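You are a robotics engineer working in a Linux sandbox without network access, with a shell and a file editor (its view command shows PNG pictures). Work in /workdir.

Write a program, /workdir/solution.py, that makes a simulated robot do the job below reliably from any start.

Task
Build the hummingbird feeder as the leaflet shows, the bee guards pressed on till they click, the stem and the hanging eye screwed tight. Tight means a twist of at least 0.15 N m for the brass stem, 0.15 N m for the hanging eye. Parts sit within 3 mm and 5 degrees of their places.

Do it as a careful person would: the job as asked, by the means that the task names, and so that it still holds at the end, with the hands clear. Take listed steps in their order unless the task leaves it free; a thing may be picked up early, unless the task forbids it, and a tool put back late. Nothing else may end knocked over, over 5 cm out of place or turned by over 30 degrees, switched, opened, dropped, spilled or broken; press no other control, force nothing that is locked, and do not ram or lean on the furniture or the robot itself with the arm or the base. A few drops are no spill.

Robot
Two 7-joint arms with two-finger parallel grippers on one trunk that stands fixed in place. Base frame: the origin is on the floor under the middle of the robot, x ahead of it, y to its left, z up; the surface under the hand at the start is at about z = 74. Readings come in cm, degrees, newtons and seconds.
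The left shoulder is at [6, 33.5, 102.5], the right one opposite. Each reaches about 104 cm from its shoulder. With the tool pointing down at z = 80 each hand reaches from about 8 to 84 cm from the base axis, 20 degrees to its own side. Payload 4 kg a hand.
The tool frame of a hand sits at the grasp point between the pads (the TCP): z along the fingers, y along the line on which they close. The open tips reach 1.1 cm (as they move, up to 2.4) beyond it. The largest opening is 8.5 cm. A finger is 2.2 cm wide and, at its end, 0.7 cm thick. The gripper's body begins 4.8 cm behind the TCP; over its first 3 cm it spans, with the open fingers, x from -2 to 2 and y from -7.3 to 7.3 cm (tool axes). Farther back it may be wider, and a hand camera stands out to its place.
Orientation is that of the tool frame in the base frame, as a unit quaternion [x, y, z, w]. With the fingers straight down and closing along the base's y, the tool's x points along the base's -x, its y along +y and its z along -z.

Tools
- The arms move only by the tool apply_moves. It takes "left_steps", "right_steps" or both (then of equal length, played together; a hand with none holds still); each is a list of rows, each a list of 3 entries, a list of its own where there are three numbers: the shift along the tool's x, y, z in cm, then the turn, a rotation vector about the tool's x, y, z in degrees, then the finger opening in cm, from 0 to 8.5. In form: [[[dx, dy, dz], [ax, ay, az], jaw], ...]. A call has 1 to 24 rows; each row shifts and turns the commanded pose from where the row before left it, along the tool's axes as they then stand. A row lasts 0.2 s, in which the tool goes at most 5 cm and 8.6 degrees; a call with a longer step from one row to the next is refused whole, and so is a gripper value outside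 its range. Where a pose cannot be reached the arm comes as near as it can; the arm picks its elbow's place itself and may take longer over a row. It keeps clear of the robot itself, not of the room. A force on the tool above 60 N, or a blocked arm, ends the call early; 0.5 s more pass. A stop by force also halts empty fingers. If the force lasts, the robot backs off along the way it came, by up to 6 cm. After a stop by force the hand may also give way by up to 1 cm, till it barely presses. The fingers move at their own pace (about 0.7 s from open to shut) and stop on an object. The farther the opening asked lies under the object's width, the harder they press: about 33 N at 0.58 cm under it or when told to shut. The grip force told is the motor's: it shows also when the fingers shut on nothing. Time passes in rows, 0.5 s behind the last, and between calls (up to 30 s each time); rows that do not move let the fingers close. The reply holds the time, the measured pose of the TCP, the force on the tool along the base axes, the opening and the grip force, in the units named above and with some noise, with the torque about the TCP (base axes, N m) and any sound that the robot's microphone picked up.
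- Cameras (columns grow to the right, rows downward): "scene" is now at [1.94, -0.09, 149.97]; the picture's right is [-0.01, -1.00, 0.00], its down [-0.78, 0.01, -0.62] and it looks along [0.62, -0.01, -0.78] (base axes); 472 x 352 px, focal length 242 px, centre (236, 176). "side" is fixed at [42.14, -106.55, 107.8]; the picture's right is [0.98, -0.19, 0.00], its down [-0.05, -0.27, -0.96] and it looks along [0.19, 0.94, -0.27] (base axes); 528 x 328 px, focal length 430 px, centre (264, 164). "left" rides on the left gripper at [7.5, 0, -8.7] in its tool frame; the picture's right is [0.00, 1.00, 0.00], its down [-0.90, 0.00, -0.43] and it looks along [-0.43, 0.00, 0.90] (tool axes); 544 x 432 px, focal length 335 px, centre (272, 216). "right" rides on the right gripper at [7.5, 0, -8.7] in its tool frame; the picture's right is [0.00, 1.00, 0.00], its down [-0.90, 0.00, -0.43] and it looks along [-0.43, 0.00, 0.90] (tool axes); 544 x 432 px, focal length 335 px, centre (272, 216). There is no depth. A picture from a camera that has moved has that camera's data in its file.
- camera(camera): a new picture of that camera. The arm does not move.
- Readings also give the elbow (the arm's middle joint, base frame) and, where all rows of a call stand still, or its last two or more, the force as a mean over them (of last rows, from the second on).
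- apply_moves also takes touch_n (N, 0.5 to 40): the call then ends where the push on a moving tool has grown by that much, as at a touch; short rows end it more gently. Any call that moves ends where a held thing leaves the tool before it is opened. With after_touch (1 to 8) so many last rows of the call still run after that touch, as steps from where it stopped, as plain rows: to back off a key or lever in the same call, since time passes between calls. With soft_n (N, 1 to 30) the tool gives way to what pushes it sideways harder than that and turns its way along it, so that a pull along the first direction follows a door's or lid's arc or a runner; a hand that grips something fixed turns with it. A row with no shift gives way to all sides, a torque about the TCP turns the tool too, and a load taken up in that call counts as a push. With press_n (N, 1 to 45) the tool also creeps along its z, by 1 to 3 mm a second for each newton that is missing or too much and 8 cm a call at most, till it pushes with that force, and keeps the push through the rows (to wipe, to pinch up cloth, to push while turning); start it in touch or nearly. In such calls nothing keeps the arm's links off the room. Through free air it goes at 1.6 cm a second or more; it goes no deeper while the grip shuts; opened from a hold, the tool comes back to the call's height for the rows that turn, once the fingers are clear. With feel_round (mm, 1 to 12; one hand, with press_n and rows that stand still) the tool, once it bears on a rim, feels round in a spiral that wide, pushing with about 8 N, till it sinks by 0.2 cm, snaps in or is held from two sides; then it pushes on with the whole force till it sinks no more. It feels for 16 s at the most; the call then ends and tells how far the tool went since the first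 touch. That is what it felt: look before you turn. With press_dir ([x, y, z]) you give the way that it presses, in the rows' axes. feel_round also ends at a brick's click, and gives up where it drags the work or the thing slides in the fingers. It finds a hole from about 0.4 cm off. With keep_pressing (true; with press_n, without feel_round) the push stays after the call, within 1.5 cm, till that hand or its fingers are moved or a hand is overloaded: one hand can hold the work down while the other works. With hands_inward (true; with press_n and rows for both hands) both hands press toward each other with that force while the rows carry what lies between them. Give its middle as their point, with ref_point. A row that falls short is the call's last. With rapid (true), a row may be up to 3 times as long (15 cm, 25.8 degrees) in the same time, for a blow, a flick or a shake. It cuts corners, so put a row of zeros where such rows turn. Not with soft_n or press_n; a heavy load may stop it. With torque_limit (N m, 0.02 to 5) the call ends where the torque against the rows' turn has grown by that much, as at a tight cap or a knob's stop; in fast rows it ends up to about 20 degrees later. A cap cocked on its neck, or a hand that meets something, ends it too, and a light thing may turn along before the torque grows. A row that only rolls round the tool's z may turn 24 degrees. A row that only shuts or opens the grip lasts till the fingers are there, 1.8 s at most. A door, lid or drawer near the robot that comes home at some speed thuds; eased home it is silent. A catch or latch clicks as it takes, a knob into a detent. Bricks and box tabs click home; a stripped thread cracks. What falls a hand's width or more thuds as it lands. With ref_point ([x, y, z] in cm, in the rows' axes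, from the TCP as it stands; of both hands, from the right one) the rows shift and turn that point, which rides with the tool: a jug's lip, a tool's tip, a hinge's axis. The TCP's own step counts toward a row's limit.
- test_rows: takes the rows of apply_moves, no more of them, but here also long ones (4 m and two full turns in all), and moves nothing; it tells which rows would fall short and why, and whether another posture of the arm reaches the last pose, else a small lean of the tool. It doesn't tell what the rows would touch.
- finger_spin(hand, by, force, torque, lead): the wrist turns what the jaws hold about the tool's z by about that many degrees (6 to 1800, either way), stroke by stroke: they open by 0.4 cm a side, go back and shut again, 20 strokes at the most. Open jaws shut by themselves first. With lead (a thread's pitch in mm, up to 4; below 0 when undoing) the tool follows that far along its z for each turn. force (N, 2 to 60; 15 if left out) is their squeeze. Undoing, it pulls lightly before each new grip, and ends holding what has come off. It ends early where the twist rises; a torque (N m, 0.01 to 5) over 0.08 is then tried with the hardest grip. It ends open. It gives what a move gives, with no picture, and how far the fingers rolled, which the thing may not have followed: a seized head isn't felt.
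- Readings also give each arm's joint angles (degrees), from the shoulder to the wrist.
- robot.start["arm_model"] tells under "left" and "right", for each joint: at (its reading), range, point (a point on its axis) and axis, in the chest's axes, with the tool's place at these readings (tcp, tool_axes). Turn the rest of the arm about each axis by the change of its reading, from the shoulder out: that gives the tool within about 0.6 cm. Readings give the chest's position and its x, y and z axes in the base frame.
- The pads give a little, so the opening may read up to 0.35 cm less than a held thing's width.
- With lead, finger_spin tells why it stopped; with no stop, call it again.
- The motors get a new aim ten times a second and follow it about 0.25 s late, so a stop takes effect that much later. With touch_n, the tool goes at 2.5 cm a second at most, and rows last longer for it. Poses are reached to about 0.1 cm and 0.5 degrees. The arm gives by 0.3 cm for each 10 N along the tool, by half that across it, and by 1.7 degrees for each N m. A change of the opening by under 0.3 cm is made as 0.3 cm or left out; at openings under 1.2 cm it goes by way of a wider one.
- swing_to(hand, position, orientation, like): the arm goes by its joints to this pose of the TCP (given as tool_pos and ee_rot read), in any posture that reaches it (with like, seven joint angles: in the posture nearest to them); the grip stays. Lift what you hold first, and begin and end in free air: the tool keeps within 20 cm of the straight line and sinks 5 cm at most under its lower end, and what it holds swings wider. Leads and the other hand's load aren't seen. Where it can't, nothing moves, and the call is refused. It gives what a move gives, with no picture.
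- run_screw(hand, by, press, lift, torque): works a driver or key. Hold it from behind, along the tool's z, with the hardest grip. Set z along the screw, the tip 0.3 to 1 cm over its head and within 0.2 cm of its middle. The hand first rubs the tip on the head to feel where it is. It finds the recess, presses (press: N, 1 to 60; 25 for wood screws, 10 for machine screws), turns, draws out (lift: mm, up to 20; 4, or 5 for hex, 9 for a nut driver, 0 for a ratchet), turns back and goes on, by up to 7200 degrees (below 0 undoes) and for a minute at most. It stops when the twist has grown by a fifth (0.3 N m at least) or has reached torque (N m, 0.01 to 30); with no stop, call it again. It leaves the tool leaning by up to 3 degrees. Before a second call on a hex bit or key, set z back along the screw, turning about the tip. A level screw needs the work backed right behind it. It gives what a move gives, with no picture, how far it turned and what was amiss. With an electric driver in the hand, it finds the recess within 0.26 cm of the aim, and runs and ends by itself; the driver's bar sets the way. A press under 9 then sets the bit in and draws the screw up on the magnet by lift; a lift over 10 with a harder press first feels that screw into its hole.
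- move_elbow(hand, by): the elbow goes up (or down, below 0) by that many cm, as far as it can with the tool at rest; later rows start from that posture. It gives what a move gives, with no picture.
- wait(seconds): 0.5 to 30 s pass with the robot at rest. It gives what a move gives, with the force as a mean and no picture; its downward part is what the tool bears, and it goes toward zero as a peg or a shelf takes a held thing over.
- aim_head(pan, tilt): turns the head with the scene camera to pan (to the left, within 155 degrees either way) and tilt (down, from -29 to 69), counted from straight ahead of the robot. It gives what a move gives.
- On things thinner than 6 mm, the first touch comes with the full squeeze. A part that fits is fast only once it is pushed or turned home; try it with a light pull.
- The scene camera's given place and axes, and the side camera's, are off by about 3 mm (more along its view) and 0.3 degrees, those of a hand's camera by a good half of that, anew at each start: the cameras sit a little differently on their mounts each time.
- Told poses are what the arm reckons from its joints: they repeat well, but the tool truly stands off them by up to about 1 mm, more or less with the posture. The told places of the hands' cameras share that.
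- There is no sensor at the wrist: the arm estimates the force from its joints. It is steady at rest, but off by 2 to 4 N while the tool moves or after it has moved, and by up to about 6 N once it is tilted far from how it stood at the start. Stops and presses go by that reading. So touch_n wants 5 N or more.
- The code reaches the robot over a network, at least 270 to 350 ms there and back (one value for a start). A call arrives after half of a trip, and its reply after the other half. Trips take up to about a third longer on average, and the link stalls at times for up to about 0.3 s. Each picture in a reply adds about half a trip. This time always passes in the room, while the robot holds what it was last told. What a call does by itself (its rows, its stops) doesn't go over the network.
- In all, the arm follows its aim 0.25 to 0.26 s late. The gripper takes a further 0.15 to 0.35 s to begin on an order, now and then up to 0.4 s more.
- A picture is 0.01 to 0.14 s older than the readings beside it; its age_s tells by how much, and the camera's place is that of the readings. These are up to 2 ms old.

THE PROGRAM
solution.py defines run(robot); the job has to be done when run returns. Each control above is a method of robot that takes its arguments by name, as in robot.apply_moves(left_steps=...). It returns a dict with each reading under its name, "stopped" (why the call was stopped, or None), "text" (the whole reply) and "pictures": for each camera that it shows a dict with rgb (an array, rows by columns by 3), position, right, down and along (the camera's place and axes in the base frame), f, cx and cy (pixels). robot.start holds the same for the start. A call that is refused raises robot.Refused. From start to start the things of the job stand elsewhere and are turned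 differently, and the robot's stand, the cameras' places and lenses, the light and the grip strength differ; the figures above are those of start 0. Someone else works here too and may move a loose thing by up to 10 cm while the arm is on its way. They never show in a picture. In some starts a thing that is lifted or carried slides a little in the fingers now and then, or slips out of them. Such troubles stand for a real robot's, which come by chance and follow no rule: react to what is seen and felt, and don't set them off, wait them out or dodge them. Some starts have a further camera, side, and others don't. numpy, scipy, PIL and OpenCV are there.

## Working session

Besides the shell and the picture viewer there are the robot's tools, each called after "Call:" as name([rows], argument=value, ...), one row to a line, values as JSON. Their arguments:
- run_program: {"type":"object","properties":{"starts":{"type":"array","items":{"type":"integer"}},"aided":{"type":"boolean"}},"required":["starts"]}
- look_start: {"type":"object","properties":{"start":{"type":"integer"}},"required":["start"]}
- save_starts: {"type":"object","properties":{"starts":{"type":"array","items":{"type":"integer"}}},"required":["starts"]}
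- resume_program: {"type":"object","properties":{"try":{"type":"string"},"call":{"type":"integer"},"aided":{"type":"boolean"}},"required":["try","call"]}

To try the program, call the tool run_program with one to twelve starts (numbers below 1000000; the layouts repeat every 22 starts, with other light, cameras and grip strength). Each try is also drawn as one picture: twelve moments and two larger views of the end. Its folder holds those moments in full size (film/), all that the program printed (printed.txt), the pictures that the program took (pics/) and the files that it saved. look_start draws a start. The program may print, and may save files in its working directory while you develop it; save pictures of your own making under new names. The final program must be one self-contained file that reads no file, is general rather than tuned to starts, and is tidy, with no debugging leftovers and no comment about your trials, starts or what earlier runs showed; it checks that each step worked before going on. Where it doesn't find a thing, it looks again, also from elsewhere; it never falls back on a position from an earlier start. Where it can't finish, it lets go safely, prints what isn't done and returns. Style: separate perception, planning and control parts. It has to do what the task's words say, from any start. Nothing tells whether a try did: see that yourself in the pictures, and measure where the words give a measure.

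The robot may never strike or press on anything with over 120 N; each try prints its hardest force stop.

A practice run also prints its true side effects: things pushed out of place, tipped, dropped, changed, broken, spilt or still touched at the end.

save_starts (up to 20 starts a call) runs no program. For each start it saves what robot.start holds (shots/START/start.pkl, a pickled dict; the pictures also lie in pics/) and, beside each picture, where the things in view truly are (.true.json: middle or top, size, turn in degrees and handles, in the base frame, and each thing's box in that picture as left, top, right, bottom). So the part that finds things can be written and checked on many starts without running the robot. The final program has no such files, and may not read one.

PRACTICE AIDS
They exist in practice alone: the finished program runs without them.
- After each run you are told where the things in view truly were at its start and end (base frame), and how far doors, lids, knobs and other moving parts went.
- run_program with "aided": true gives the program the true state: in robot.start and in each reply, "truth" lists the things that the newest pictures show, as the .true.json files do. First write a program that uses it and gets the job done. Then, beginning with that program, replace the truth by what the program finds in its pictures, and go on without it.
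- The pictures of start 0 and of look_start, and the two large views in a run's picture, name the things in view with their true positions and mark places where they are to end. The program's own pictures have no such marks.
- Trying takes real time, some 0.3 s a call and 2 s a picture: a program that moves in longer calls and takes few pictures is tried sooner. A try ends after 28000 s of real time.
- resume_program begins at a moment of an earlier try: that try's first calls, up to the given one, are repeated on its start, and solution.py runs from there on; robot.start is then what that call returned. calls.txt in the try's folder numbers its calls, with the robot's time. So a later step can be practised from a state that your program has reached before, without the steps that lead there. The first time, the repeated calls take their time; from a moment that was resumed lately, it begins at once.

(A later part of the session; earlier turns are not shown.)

```bash
cd /workdir; ls; wc -l src/*; cat src/a_base.py
```

```text
pics
runs
shots
solution.py
src
start0
tmp
  185 src/a_base.py
  530 src/b_perception.py
  370 src/c_planning.py
 1085 total
"""Builds the hummingbird feeder of the leaflet with two arms and their hand cameras.

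The file has four parts: models of the parts and the gripper, perception, planning and
control.  Lengths are in cm, angles in degrees, and poses are 4 x 4 matrices in the base frame.
"""
import copy
import itertools
from dataclasses import dataclass

import cv2
import numpy as np
from scipy import ndimage
from scipy.optimize import least_squares
from scipy.spatial import cKDTree
from scipy.spatial.transform import Rotation

# ======================================================================================
# Models
# ======================================================================================

TABLE = 74.0
X, Y, Z = np.eye(3)


def unit(v):
    return v / np.linalg.norm(v)


def wrap(angle, period=360):
    return (angle + period / 2) % period - period / 2


def heading(angle):
    return np.array([np.cos(np.radians(angle)), np.sin(np.radians(angle)), 0])


def azimuth(v):
    return np.degrees(np.arctan2(v[1], v[0]))


def gap(a, b):
    """Distance as seen from above."""
    return np.linalg.norm(np.asarray(a)[..., :2] - np.asarray(b)[..., :2], axis=-1)


def shift(v):
    pose = np.eye(4)
    pose[:3, 3] = v
    return pose


def turn(axis, angle, pivot=(0, 0, 0)):
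    pose = np.eye(4)
    pose[:3, :3] = cv2.Rodrigues(np.radians(angle) * np.asarray(axis, float))[0]
    pose[:3, 3] = pivot - pose[:3, :3] @ pivot
    return pose


def rotation_vector(pose):
    return Rotation.from_matrix(pose[:3, :3]).as_rotvec(degrees=True)


def inverse(pose):
    return np.linalg.inv(pose)


def carry(pose, points):
    return np.asarray(points) @ pose[:3, :3].T + pose[:3, 3]


def place_of(pose):
    return pose[:3, 3]


def tilt_of(pose):
    return np.degrees(np.arccos(np.clip(pose[2, 2], -1, 1)))


def upright(place, height, spin=0):
    return shift([place[0], place[1], height]) @ turn(Z, spin)


def at_height(pose, height):
    return shift(Z * (height - pose[2, 3])) @ pose


# A shape is a list of convex pieces, each given by its corner points.  A part's frame has its
# origin in the middle of its foot and z along its axis.

def circle(radius, z, centre=(0, 0, 0), count=None):
    angles = np.linspace(0, 2 * np.pi, count or int(12 + 7 * radius), endpoint=False)
    return np.c_[radius * np.cos(angles), radius * np.sin(angles), np.full(len(angles), z)] + centre


def lathe(*profile, centre=(0, 0, 0)):
    """A convex solid of revolution through these (radius, height) pairs."""
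    return np.vstack([circle(radius, z, centre) for radius, z in profile])


def drum(radius, bottom, top, centre=(0, 0, 0)):
    return lathe((radius, bottom), (radius, top), centre=centre)


def hoop(radius, section, count):
    """A ring about z with this cross-section, given as (outward, upward) pairs."""
    cuts = [np.array([(radius + out) * heading(angle) + up * Z for out, up in section])
            for angle in np.linspace(0, 360, count + 1)]
    return [np.vstack(pair) for pair in zip(cuts, cuts[1:])]


def round_section(radius, z):
    return circle(radius, 0, (0, z, 0), 12)[:, :2]


def box(x, y, z):
    return np.array(list(itertools.product(x, y, z)), float)


def cloud(shape, pitch=0.6):
    """Points spread through a shape, its corners first."""
    points = list(shape)
    for piece in shape:
        ends = piece[::max(1, len(piece) // 40)]
        for share in np.linspace(0, 0.5, int(np.ptp(piece, axis=0).max() / pitch / 2) + 2)[1:]:
            points.append((ends[:, None] * share + ends * (1 - share)).reshape(-1, 3))
    points = np.vstack(points)
    return points[np.unique(np.round(points / pitch), axis=0, return_index=True)[1]]


def fivefold(piece):
    return [carry(turn(Z, 72 * k), piece) for k in range(5)]


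BIG, ON_PORT = ("dish", "ring", "cover"), ("flower", "guard")
PORT_RADIUS, PORT_TOP, PLATE_TOP, BOSS_TOP = 5.1, 2.9, 0.85, 2.5
PERCH_RADIUS, PERCH_HEIGHT = 10.1, 1.28
DISH_BODY = [lathe((6.0, 0), (8.1, 1.3), (8.1, 1.5)), drum(7.38, 1.5, 3.27)]
ROD = [drum(0.25, 3.3, 6.4)]
PERCH = hoop(PERCH_RADIUS, round_section(0.31, PERCH_HEIGHT), 60)
THREAD = [drum(0.25, 5.8, 9.4)]
SHAPES = {
    "dish": DISH_BODY + ROD,
    "ring": PERCH + hoop(7.73, [(-0.2, 0), (0.2, 0), (0.2, 1.27), (-0.2, 1.27)], 48)
    + fivefold(np.vstack([box([7.9], [-0.2, 0.2], [0.9, 1.3]), box([10.0], [-0.2, 0.2], [1.1, 1.5])])),
    "cover": [lathe((7.85, 0), (7.93, 0.4), (7.93, PLATE_TOP)), drum(1.3, PLATE_TOP, BOSS_TOP)]
    + fivefold(drum(0.42, PLATE_TOP, PORT_TOP, (PORT_RADIUS, 0, 0))),
    "stem": [drum(1.3, 0, 1.4), drum(0.4, 1.4, 5.4), drum(0.9, 5.4, 5.8)] + THREAD,
    "flower": fivefold(lathe((0.72, 0), (0.86, 1.2), centre=(0.8, 0, 0))),
    "guard": [lathe((0.81, 0), (0.81, 1.23), (0.47, 1.57))],
    "moat": [lathe((2.28, 0), (2.44, 2.55)), drum(0.7, 2.5, 2.8)],
    "eye": [lathe((1.1, 0), (1.1, 1.3), (0.8, 1.7))]
    + [carry(shift(3.35 * Z) @ turn(Y, 90), piece) for piece in hoop(1.63, round_section(0.22, 0), 24)],
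}
HEIGHT = {kind: np.vstack(shape)[:, 2].max() for kind, shape in SHAPES.items()}
CLOUD = {kind: cloud(shape, 0.8 if kind in BIG else 0.35) for kind, shape in SHAPES.items()}
RADIUS = {kind: max(gap(points, Z).max(), HEIGHT[kind] / 2) for kind, points in CLOUD.items()}

# Heights of a part's foot above the table: where it meets what it goes on, and where it ends.
ENTRY = {"ring": 3.3, "cover": 6.4, "stem": 6.4, "flower": 5.8, "guard": 5.8, "moat": 14.75, "eye": 14.75}
SEAT = {"ring": 1.5, "cover": 2.9, "stem": 5.37, "flower": 3.77, "guard": 5.0, "moat": 11.05, "eye": 13.8}
THREAD_TRAVEL = {"stem": 0.5, "eye": 0.42}


def finger_end(width):
    """How far the fingertips reach beyond the TCP at this opening."""
    return np.sqrt(5.75 ** 2 - (width / 2 - 0.55) ** 2) - 3.3


def finger_boxes(width):
    """Pads, their backs and the links of both fingers, as (x, y, z) ranges in the tool frame."""
    side, end = width / 2, finger_end(width)
    one = [((-1.1, 1.1), (side, side + 0.75), (end - 3.75, end)),
           ((-0.75, 0.75), (side + 0.75, side + 1.4), (end - 3.75, end - 0.65)),
           ((-2.0, 2.0), (side + 0.3, side + 2.0), (-5.5, end - 3.8)),
           ((-1.4, 1.4), (side + 0.3, side + 3.9), (-6.0, end - 3.9)),
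           ((-2.0, 2.0), (0, max(5.2, side + 3.1)), (-8.0, -4.8))]
    return [(x, sorted(sign * np.array(y)), z) for x, y, z in one for sign in (1, -1)]


def gripper_boxes(width):
    """The fingers, then the body, the block on its back, the camera and the camera's mount."""
    return finger_boxes(width) + [
        ((-3.0, 3.0), (-4.2, 4.2), (-10.0, -8.0)), ((-4.2, 4.2), (-4.2, 4.2), (-31.0, -10.0)),
        ((-5.4, -2.7), (-1.3, 1.3), (-12.0, -8.4)), ((6.7, 9.7), (-1.5, 1.5), (-11.5, -8.3)),
        ((2.0, 8.2), (-2.5, 2.5), (-17.5, -11.0))]
```

```bash
cd /workdir; cat src/b_perception.py
```

```text
# ======================================================================================
# Perception
# ======================================================================================

COLOUR = {"dish": "pale", "ring": "red", "cover": "red", "moat": "red",
          "flower": "white", "guard": "gold", "stem": "gold", "eye": "gold"}
COUNT = {kind: 5 if kind in ("flower", "guard") else 1 for kind in COLOUR}
SPAN = {"dish": (11, 24), "ring": (13, 28), "cover": (11, 22), "moat": (4, 8),
        "flower": (2.2, 5), "guard": (1.1, 3.2), "stem": (2.4, 16), "eye": (2.4, 10)}
HOLES = {"flower": (1.2, 0.45, 0.9), "cover": (BOSS_TOP, 0.35, 0.8), "moat": (2.8, 0.35, 0.65)}
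PORT_DOT = (0.15, 0.33)
SIDEWAYS_TILT = {"stem": 95.4, "eye": 103, "guard": 90, "moat": 90, "flower": 90}


def grow(mask, pixels):
    kernel = cv2.getStructuringElement(cv2.MORPH_ELLIPSE, (2 * pixels + 1,) * 2)
    return cv2.dilate(mask.astype(np.uint8), kernel) > 0


def sample(image, pixels, order=1):
    return ndimage.map_coordinates(image, [pixels[..., 1], pixels[..., 0]], order=order, mode="nearest")


def edge_distance(mask):
    """Pixels from the mask's edge, negative inside."""
    inside = mask.astype(np.uint8)
    return (cv2.distanceTransform(1 - inside, cv2.DIST_L2, 3).clip(0, 200)
            - cv2.distanceTransform(inside, cv2.DIST_L2, 3).clip(0, 200) + inside - 0.5)


def chroma(rgb):
    """Logarithms of red and of blue over green."""
    log = np.log(rgb + 10)
    return log[..., 0] - log[..., 1], log[..., 2] - log[..., 1]


def table_colour(picture):
    rgb = picture["rgb"].astype(np.float32)
    red, blue = chroma(rgb)
    return np.median(rgb[(red + blue < -0.15) & (abs(red - blue) < 0.25) & (rgb[..., 1] > 50)], axis=0)


class View:
    """A picture from a hand's camera, sorted by colour, with the camera's corrected place."""

    def __init__(self, picture, tool, width, table, mount_error=(0, 0, 0)):
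        self.tool = tool
        self.axes = np.array([picture["right"], picture["down"], picture["along"]], float)
        self.eye = np.array(picture["position"], float) + tool[:3, :3] @ mount_error
        self.focal = picture["f"]
        self.centre = np.array([picture["cx"], picture["cy"]]) - 0.5
        self.rgb = cv2.GaussianBlur(picture["rgb"].astype(np.float32), (0, 0), 0.6)
        self.size = self.rgb.shape[:2]
        red, blue = chroma(self.rgb)
        table_red, table_blue = chroma(table)
        light = self.rgb.max(axis=2) / table.max()
        gold = (blue < table_blue - 0.18) & (red < -1.2 * blue)
        ruddy = (red > 0.3) & ~gold
        green = (red + blue < 0.55 * (table_red + table_blue)) & ~gold & (light > 0.2)
        white = ~(gold | ruddy | green) & (light > 0.3)
        self.masks = {"gold": gold, "red": ruddy, "white": white, "pale": white | gold,
                      "table": green, "dark": light < 0.55}
        self.hidden = grow(self.draw([box(*b) for b in finger_boxes(width)], tool), 2)

    def without(self, covered):
        """This view with further pixels counted as hidden."""
        view = copy.copy(self)
        view.hidden = self.hidden if covered is None else self.hidden | covered
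        return view

    def crop(self, low, high):
        """The part of this view between two corners, and its window in the whole."""
        low, high = np.maximum(low, 0).astype(int), np.maximum(high, 0).astype(int)
        window = np.s_[low[1]:high[1], low[0]:high[0]]
        view = copy.copy(self)
        view.centre, view.rgb, view.hidden = self.centre - low, self.rgb[window], self.hidden[window]
        view.masks = {name: mask[window] for name, mask in self.masks.items()}
        view.size = view.hidden.shape
        return view, window

    def project(self, points):
        local = (np.asarray(points) - self.eye) @ self.axes.T
        return self.centre + self.focal * local[..., :2] / np.maximum(local[..., 2:], 0.5)

    def scale(self, point):
        """Pixels to the centimetre at a point."""
        return self.focal / np.linalg.norm(point - self.eye)

    def on_level(self, pixels, height):
        offsets = (np.asarray(pixels, float) - self.centre) / self.focal
        rays = offsets @ self.axes[:2] + self.axes[2]
        return self.eye + rays * (height - self.eye[2]) / np.minimum(rays[..., 2:], -0.02)

    def clear(self, pixels):
        """Which of these pixels lie in the picture and are not covered."""
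        inside = ((pixels > 1) & (pixels < np.array(self.size[::-1]) - 2)).all(axis=-1)
        return inside & ~sample(self.hidden, pixels, 0)

    def hulls(self, shape, pose):
        """For each piece of a shape, the corners on its outline: in the part's frame and as pixels."""
        points = np.vstack(shape)
        pixels = self.project(carry(pose, points)).astype(np.float32)
        ends = np.cumsum([0] + [len(piece) for piece in shape])
        for first, last in zip(ends, ends[1:]):
            order = first + cv2.convexHull(pixels[first:last], returnPoints=False)[:, 0]
            yield points[order], pixels[order]

    def draw(self, shape, pose):
        image = np.zeros(self.size, np.uint8)
        for _, pixels in self.hulls(shape, pose):
            cv2.fillConvexPoly(image, np.round(pixels * 16).astype(np.int32), 1, shift=4)
        return image > 0

    def outline(self, shape, pose):
        """Points of a shape, in its own frame, that make up its silhouette here."""
        starts, ends, lengths = [], [], []
        for corners, pixels in self.hulls(shape, pose):
            starts.append(corners)
            ends.append(np.roll(corners, -1, axis=0))
            lengths.append(np.linalg.norm(np.roll(pixels, -1, axis=0) - pixels, axis=1))
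        starts, ends = np.vstack(starts), np.vstack(ends)
        walked = np.r_[0, np.cumsum(np.minimum(np.concatenate(lengths), 300))]
        edge, share = np.divmod(np.interp(np.arange(0.01, walked[-1], 1.5), walked, np.arange(len(walked))), 1)
        edge = edge.astype(int)
        points = starts[edge] + share[:, None] * (ends[edge] - starts[edge])
        inner = ~grow(~self.draw(shape, pose), 1)
        return points[~sample(inner, self.project(carry(pose, points)), 0)]

    def share_seen(self, shape, pose):
        return self.clear(self.project(carry(pose, np.vstack(shape)))).mean()

    def overlap(self, shape, pose, mask):
        drawn = self.draw(shape, pose) & ~self.hidden
        return (drawn & mask).sum() / max(1, (drawn | mask & ~self.hidden).sum())

    def fit(self, shape, pose, mask, shifts=(X, Y), turns=(), reach=4.0, pivot=(0, 0, 0)):
        """Moves a shape along and about the given axes till its silhouette lies on the mask's edge.

        Returns the pose and how well the silhouette has found edges, from 0 to 1.
        """
        distance = edge_distance(mask)
        shifts = np.reshape(shifts, (-1, 3))

        def moved(amounts):
            result = pose
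            for axis, amount in zip(turns, amounts[len(shifts):]):
                result = turn(axis, 15 * amount, carry(pose, pivot)) @ result
            return shift(amounts[:len(shifts)] @ shifts) @ result

        def misses(amounts):
            return sample(distance, self.project(carry(moved(amounts), points))).astype(float)

        still = np.zeros(len(shifts) + len(turns))
        for scale in (reach, max(1.5, reach / 3), 0.8):
            points = self.outline(shape, pose)
            points = points[self.clear(self.project(carry(pose, points)))]
            if len(points) < 8:
                return pose, 0.0

            def slopes(amounts):
                steps = 0.02 * np.eye(len(amounts))
                return np.array([misses(amounts + step) - misses(amounts - step) for step in steps]).T / 0.04

            best = least_squares(misses, still, slopes, loss="cauchy", f_scale=scale, max_nfev=15, ftol=1e-3)
            pose = moved(best.x)
        return pose, 1 - np.mean(np.minimum(abs(best.fun) / max(3, 0.25 * self.scale(place_of(pose))), 1))

    def level_patch(self, image, point, reach, pitch):
        """A level square about a point: its grid, the image's values there, and which of them count."""
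        steps = np.arange(-round(reach / pitch), round(reach / pitch) + 1) * pitch
        grid = point + steps[:, None, None] * X + steps[None, :, None] * Y
        pixels = self.project(grid).astype(np.float32)
        values = cv2.remap(image.astype(np.float32), pixels, None, cv2.INTER_LINEAR, borderMode=cv2.BORDER_REPLICATE)
        return grid, values, self.clear(pixels)

    def spot_contrast(self, point, radius, rim, reach):
        """How much darker than its rim a level disc is, for every place about a point."""
        pitch = 0.04
        grid, colours, clear = self.level_patch(self.rgb, point, reach + rim, pitch)
        near = np.arange(-round(rim / pitch), round(rim / pitch) + 1) * pitch
        distance, bearing = np.hypot(near[:, None], near), np.arctan2(near[:, None], near)

        def mean(kernel):
            return cv2.filter2D(np.log(colours + 15), -1, kernel / kernel.sum())

        band = (distance > radius + pitch) & (distance <= rim)
        sides = np.array([mean(band & (np.cos(bearing - angle) > 0.7)) for angle in np.arange(6) * np.pi / 3])
        contrast = ((sides.min(axis=0) + sides.mean(axis=0)) / 2 - mean(distance <= radius)).max(axis=2)
        return grid, np.where(clear & (gap(grid, point) <= reach), contrast, -1)

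    def dark_spot(self, point, radius, rim, reach):
        """The middle of the darkest level disc near a point, and its contrast."""
        grid, contrast = self.spot_contrast(point, radius, rim, reach)
        peak = contrast.max()
        best = grid[np.unravel_index(contrast.argmax(), contrast.shape)]
        weights = np.maximum(contrast - peak + 0.3 * abs(peak) + 1e-6, 0) * (gap(grid, best) < radius)
        return (grid * weights[..., None]).sum(axis=(0, 1)) / weights.sum(), peak

    def share(self, colour, points):
        """The share of these points that shows a colour; None where most of them are hidden."""
        pixels = self.project(points)
        clear = self.clear(pixels)
        return sample(self.masks[colour], pixels[clear], 0).mean() if clear.mean() > 0.5 else None


def mount_error(view, width):
    """How far the camera sits off its told place, judged by the open fingertips (tool axes)."""
    side, end = width / 2, finger_end(width)
    profile = [(1.07, end - 3.75)] + [(0.52 + 0.55 * x, end - 0.55 + 0.55 * z)
                                      for x, z, _ in map(heading, (0, 30, 60, 90))]
    pads = [np.vstack([box([-x, x], [sign * side, sign * (side + 0.7)], [z]) for x, z in profile])
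            for sign in (1, -1)]
    column, row = view.project(carry(view.tool, [1.1, side + 0.75, end]))
    rows, columns = np.indices(view.size)
    tips = copy.copy(view)
    tips.hidden = (rows > row + 100) | (rows > row + 12) & (abs(columns - view.centre[0]) > column - view.centre[0])
    dark = view.masks["dark"] & ~view.masks["red"] & ~view.masks["gold"]
    pose, quality = tips.fit(pads, view.tool, dark, (X, Y, Z), reach=8)
    return -place_of(inverse(view.tool) @ pose), quality


@dataclass(eq=False)
class Part:
    kind: str
    pose: np.ndarray
    quality: float = 1.0
    detail: float = 0.0

    @property
    def shape(self):
        return SHAPES[self.kind]

    @property
    def points(self):
        return carry(self.pose, CLOUD[self.kind])

    @property
    def middle(self):
        return carry(self.pose, HEIGHT[self.kind] / 2 * Z)

    @property
    def standing(self):
        return tilt_of(self.pose) < 25


def resting(kind, place, tilt=0, direction=0, level=TABLE):
    """The pose of a part that rests with its middle over a place and its axis tipped toward a direction."""
    pose = turn(Z, direction) @ turn(Y, tilt) @ shift(-HEIGHT[kind] / 2 * Z)
    return shift([place[0], place[1], level - carry(pose, np.vstack(SHAPES[kind]))[:, 2].min()]) @ pose


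def attitudes(kind):
    """The (tilt, direction) pairs to try for a loose part."""
    spins = {"eye": (0, 45, 90, 135), "flower": (0, 24, 48)}.get(kind, (0,))
    tipped = range(0, 360, 20) if kind in SIDEWAYS_TILT else ()
    return [(0, spin) for spin in spins] + [(SIDEWAYS_TILT[kind], direction) for direction in tipped]


def find_ring(view, guess, reach=14):
    """The perch ring within some reach of a guessed pose, at that height and turned as its spokes are."""
    pitch = 0.15
    grid, red, clear = view.level_patch(view.masks["red"], carry(guess, PERCH_HEIGHT * Z), reach + 12, pitch)
    near = np.arange(-76, 77) * pitch
    off = np.hypot(near[:, None], near) - PERCH_RADIUS
    kernel = (abs(off) < 0.3) - 0.6 * (abs(abs(off) - 0.8) < 0.3)
    votes = cv2.filter2D(red * clear, -1, kernel.astype(np.float32)) * (gap(grid, place_of(guess)) < reach)
    pose = upright(grid[np.unravel_index(votes.argmax(), votes.shape)], guess[2, 3], azimuth(guess[:3, 0]))
    pose, quality = view.fit(PERCH, pose, view.masks["red"], reach=2)
    spins = np.arange(-36, 36, 1.0)
    spokes = [[radius * heading(spin + 72 * k) + 1.2 * Z for k in range(5) for radius in (8.9, 9.15, 9.4)]
              for spin in spins]
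    pixels = view.project(carry(pose, spokes))
    clear = view.clear(pixels)
    score = (clear * (sample(view.masks["red"], pixels, 0) - 0.4)).sum(axis=1)
    spin = spins[np.argmax(ndimage.gaussian_filter1d(score, 1.5, mode="wrap"))] if score.max() > 1 else 0
    return Part("ring", pose @ turn(Z, spin), quality * (view.share_seen(PERCH, pose) > 0.15))


def settle(view, kind, pose, mask, reach=4.0):
    """Fits a resting part to a blob."""
    shape = SHAPES[kind]
    if kind == "ring":
        pose, reach = find_ring(view, pose, 6).pose, 2
    round_one = kind in ("dish", "cover", "stem", "guard", "moat") and tilt_of(pose) < 25
    pose, quality = view.fit(shape, pose, mask, turns=() if round_one else (Z,), reach=reach,
                             pivot=HEIGHT[kind] / 2 * Z)
    explained = grow(view.draw(shape, pose), 1 + int(view.scale(place_of(pose)) / 12))
    return Part(kind, pose, quality * explained[mask].mean())


def hole_of(view, part, reach=0.6):
    """Where the hole in a standing part's top is seen, and its contrast."""
    height, radius, rim = HOLES[part.kind]
    return view.dark_spot(carry(part.pose, height * Z), radius, rim, reach)


def sharpen(view, part):
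    """Corrects the place of a pale part by its clearest feature, and marks it down where that is missing."""
    if part.kind == "flower" and part.standing:
        hole, contrast = hole_of(view, part, 0.9)
        if contrast > 0.15:
            return Part(part.kind, shift(hole - carry(part.pose, HEIGHT["flower"] * Z)) @ part.pose, part.quality + 0.15)
    if part.kind == "dish" and view.share_seen(ROD, part.pose) == 1:
        pose, quality = view.fit(ROD, part.pose, view.masks["gold"])
        if quality > 0.55 and gap(place_of(pose), place_of(part.pose)) < 1.5:
            return Part(part.kind, pose, max(part.quality, 0.7))
    return Part(part.kind, part.pose, part.quality * (0.6 if part.kind == "dish" else 1))


def identify(view, blob, kinds):
    """The part, of one of these kinds, that best explains a blob."""
    pixels = np.argwhere(blob)[:, ::-1]
    spots = view.on_level(cv2.convexHull(pixels)[:, 0], TABLE + 1)
    span = 2 * cv2.minEnclosingCircle(spots[:, :2].astype(np.float32))[1]
    middle = (pixels.min(axis=0) + pixels.max(axis=0)) / 2
    guesses = []
    for kind in (kind for kind in kinds if SPAN[kind][0] < span < SPAN[kind][1]):
        poses = []
        for tilt, direction in attitudes(kind):
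            height = Part(kind, resting(kind, (0, 0), tilt, direction)).middle[2]
            place = view.on_level(middle, height) if span < 11 else (spots.min(axis=0) + spots.max(axis=0)) / 2
            poses.append(resting(kind, place, tilt, direction))
        poses.sort(key=lambda pose: -view.overlap(SHAPES[kind], pose, blob))
        tries = [pose for pose in poses if tilt_of(pose) < 25][:1] + [pose for pose in poses if tilt_of(pose) > 25][:2]
        guesses += [sharpen(view, settle(view, kind, pose, blob, max(4, np.ptp(pixels) / 20))) for pose in tries]
    lead = 0.04 if view.scale(spots[0]) > 13 else 0.2
    return max(guesses, key=lambda part: part.quality + lead * (part.standing != (part.kind in ("stem", "eye"))),
               default=None)


def find_parts(view, covered=None):
    """The loose parts that lie on the table in this view."""
    view = view.without(covered)
    found = []
    for colour in ("red", "pale", "white", "gold"):
        mask = (view.masks[colour] & ~view.hidden).astype(np.uint8)
        if colour in ("pale", "white"):
            mask = cv2.morphologyEx(mask, cv2.MORPH_OPEN, np.ones((3, 3), np.uint8))
        count, labels, stats, middles = cv2.connectedComponentsWithStats(grow(mask, 1).astype(np.uint8))
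        labels *= mask
        steep = gap(view.on_level(middles, TABLE), view.eye) < 1.7 * (view.eye[2] - TABLE)
        for label in (label for label in range(1, count) if stats[label, 4] > 70 and steep[label]):
            corner, extent = stats[label, :2], stats[label, 2:4]
            near, window = view.crop(corner - 12 - extent // 3, corner + extent + 12 + extent // 3)
            blob = labels[window] == label
            if colour in ("pale", "white"):
                blob = ndimage.binary_fill_holes(blob)
            rim = grow(blob, 4) & ~grow(blob, 2) & ~near.hidden
            if near.masks["table"][rim].sum() <= 0.6 * rim.sum():
                continue
            part = identify(near, blob, [kind for kind in COLOUR if COLOUR[kind] == colour])
            if part and part.quality > 0.5:
                seen = view.share_seen(part.shape, part.pose)
                if seen > (0.55 if part.kind in BIG else 0.9):
                    part.quality *= seen
                    found.append(part)
    return found


def measure_held(view, part, turns=()):
    """The pose of a part between the fingers, free to have shifted on the level; None if it isn't made out."""
    if part.kind in HOLES and part.standing:
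        hole, contrast = hole_of(view, part, 0.9)
        if contrast > 0.12:
            return shift(hole - carry(part.pose, HOLES[part.kind][0] * Z)) @ part.pose
        return None
    shape = ROD if part.kind == "dish" else part.shape
    mask = view.masks["gold" if part.kind == "dish" else COLOUR[part.kind]]
    pose, quality = view.fit(shape, part.pose, mask, turns=turns, reach=6, pivot=HEIGHT[part.kind] / 2 * Z)
    return pose if quality > 0.4 else None


class Feeder:
    """What has been built so far: where it stands and how it is turned (port 0 lies on its x)."""

    def __init__(self, place):
        self.pose = upright(place, TABLE)
        self.fitted = {"dish": np.eye(4)}
        self.ports = [0] * 5

    @property
    def place(self):
        return place_of(self.pose)

    def seat(self, kind, port=None):
        offset = 0 * X if port is None else PORT_RADIUS * heading(72 * port)
        return self.pose @ shift(offset + SEAT[kind] * Z)

    def part(self, kind):
        return Part(kind, self.pose @ self.fitted[kind])

    def add(self, kind, pose=None):
        self.fitted[kind] = inverse(self.pose) @ (self.seat(kind) if pose is None else pose)

    def parts(self):
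        return [self.part(kind) for kind in self.fitted] + [
            Part(kind, self.seat(kind, port)) for port, count in enumerate(self.ports) for kind in ON_PORT[:count]]

    def silhouette(self, view):
        shapes = [carry(part.pose, piece) for part in self.parts() if part.kind != "ring" for piece in part.shape]
        if "ring" in self.fitted:
            shapes.append(carry(self.pose, drum(PERCH_RADIUS + 0.3, 2.5, 3.1)))
        return grow(view.draw(shapes, np.eye(4)), 4)

    def correct(self, pose):
        """Takes a better pose of the dish and the cover, with the ring left where it was seen."""
        if "ring" in self.fitted:
            self.fitted["ring"] = inverse(pose) @ self.part("ring").pose
        self.pose = pose

    def follow(self, view):
        """Finds the feeder again: by the perch ring once that is on, and then by the brass on its axis."""
        if "ring" in self.fitted:
            ring = find_ring(view, self.part("ring").pose)
            if ring.quality < 0.45:
                return False
            self.pose = ring.pose @ inverse(self.fitted["ring"])
            self.centre_on_brass(view, 0.35)
            return True
        if self.centre_on_brass(view, 1.0):
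            return True
        for dish in (part for part in find_parts(view) if part.kind == "dish"):
            self.pose = upright(place_of(dish.pose), TABLE)
            return self.centre_on_brass(view, 1.5)
        return False

    def brass(self):
        """The shape of the thread that stands out on top, in the feeder's frame."""
        top = max(self.fitted, key=lambda kind: self.fitted[kind][2, 3])
        if top in ("stem", "eye"):
            return [carry(self.fitted[top], piece) for piece in SHAPES[top][:4 if top == "stem" else 1]]
        if top == "moat":
            return [drum(0.25, SEAT["eye"], ENTRY["eye"])]
        return [drum(0.25, SEAT["stem"], ENTRY["stem"])] if top == "cover" else ROD

    def centre_on_brass(self, view, limit):
        if "eye" in self.fitted or view.share_seen(self.brass(), self.pose) < 0.95:
            return False
        pose, quality = view.fit(self.brass(), self.pose, view.masks["gold"], reach=6)
        if quality < 0.55 or gap(place_of(pose), self.place) > limit:
            return False
        self.correct(pose)
        return True

    def find_ports(self, view):
        """Turns the feeder's frame to the dots on the cover's ports; tells whether they were seen."""
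        top = self.place + (SEAT["cover"] + PORT_TOP) * Z
        grid, contrast = view.spot_contrast(top, *PORT_DOT, PORT_RADIUS + 0.4)
        spins = np.arange(0, 72, 0.5)
        spots = np.array([[PORT_RADIUS * heading(spin + 72 * k) for k in range(5)] for spin in spins])
        cells = (top + spots - grid[0, 0]) / (grid[1, 1] - grid[0, 0] + Z)
        wide = ndimage.gaussian_filter(ndimage.maximum_filter(contrast.clip(0), 7), 2)
        score = np.sort(sample(wide, cells[..., 1::-1]), axis=1)[:, 1:].mean(axis=1)
        self.correct(upright(self.place, TABLE, spins[score.argmax()]))
        return score.max() > 0.1

    def port_place(self, view, port):
        """Where a port's dot is seen, or else where it should be."""
        top = self.seat("cover", port)[:3, 3] + PORT_TOP * Z
        dot, contrast = view.dark_spot(top, *PORT_DOT, 0.4)
        return dot if contrast > 0.12 else top

    def port_shows(self, view, port):
        """How many parts a port is seen to bear; None where it is hidden."""
        tall = [carry(part.pose, piece) for part in self.parts() if part.kind in ("stem", "moat", "eye")
                for piece in part.shape]
        view = view.without(grow(view.draw(tall, np.eye(4)), 2) if tall else None)
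        gold = view.share("gold", carry(self.seat("guard", port), circle(0.6, 1.3)))
        white = view.share("white", carry(self.seat("flower", port), circle(1.2, 1.2)))
        if gold is None or white is None:
            return None
        return 2 if gold > 0.7 else int(white > 0.6)


class Scene:
    """What is known of the table top: the loose parts, the feeder, and the other things on it."""

    CELLS = np.stack(np.meshgrid(np.arange(15.0, 116), np.arange(-85.0, 86), [TABLE], indexing="ij"), -1)[:, :, 0]

    def __init__(self):
        self.loose = []
        self.feeder = None
        self.viewed = np.zeros(self.CELLS.shape[:2], bool)
        self.bare = self.viewed.copy()
        self.room = np.zeros(self.CELLS.shape[:2])
        self.foreign = np.zeros((0, 3))

    def known(self, kind):
        return [part for part in self.loose if part.kind == kind]

    def note(self, view):
        """Brings the loose parts up to date with a view, and gives those seen in it."""
        if self.feeder:
            view = view.without(self.feeder.silhouette(view))
        self.loose = [part for part in self.loose if (view.share("table", part.points) or 0) < 0.9]
        seen = find_parts(view)
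        for part in seen:
            part.detail = part.quality * view.scale(part.middle)
            same = [old for old in self.loose if gap(old.middle, part.middle) < (6 if old.kind == part.kind in BIG else 1.5)]
            if not any(old.detail > part.detail and gap(old.middle, part.middle) < 1 for old in same):
                self.loose = [old for old in self.loose if old not in same] + [part]
        return seen

    def chart(self, view):
        pixels = view.project(self.CELLS)
        clear = view.clear(pixels)
        self.viewed |= clear
        self.bare |= clear & sample(view.masks["table"], pixels, 0)

    def finish_chart(self):
        """Works out the free table top; what stands on it and is no part counts as tall."""
        top = self.bare.copy()
        for part in self.loose:
            top |= gap(self.CELLS, part.middle) < RADIUS[part.kind] + 2
        labels, _ = ndimage.label(ndimage.binary_opening(top))
        top = ndimage.binary_fill_holes(labels == np.bincount(labels[labels > 0]).argmax())
        hull = cv2.convexHull(cv2.findNonZero(top.astype(np.uint8)))
        within = cv2.fillConvexPoly(np.zeros(top.shape, np.uint8), hull, 1) > 0
        foreign = ndimage.binary_opening(within & self.viewed & ~top, np.ones((3, 3)))
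        edge = self.CELLS[foreign & ~ndimage.binary_erosion(foreign)]
        self.foreign = (edge + np.arange(1, 34, 2)[:, None, None] * Z).reshape(-1, 3)
        self.room = ndimage.distance_transform_edt(np.pad(top, 1))[1:-1, 1:-1]

    def obstacles(self, but=()):
        """Points of everything on the table, but for the given loose parts and kinds of fitted parts."""
        parts = [part for part in self.loose if part not in but]
        parts += [part for part in (self.feeder.parts() if self.feeder else []) if part.kind not in but]
        return np.vstack([self.foreign] + [part.points for part in parts])
```

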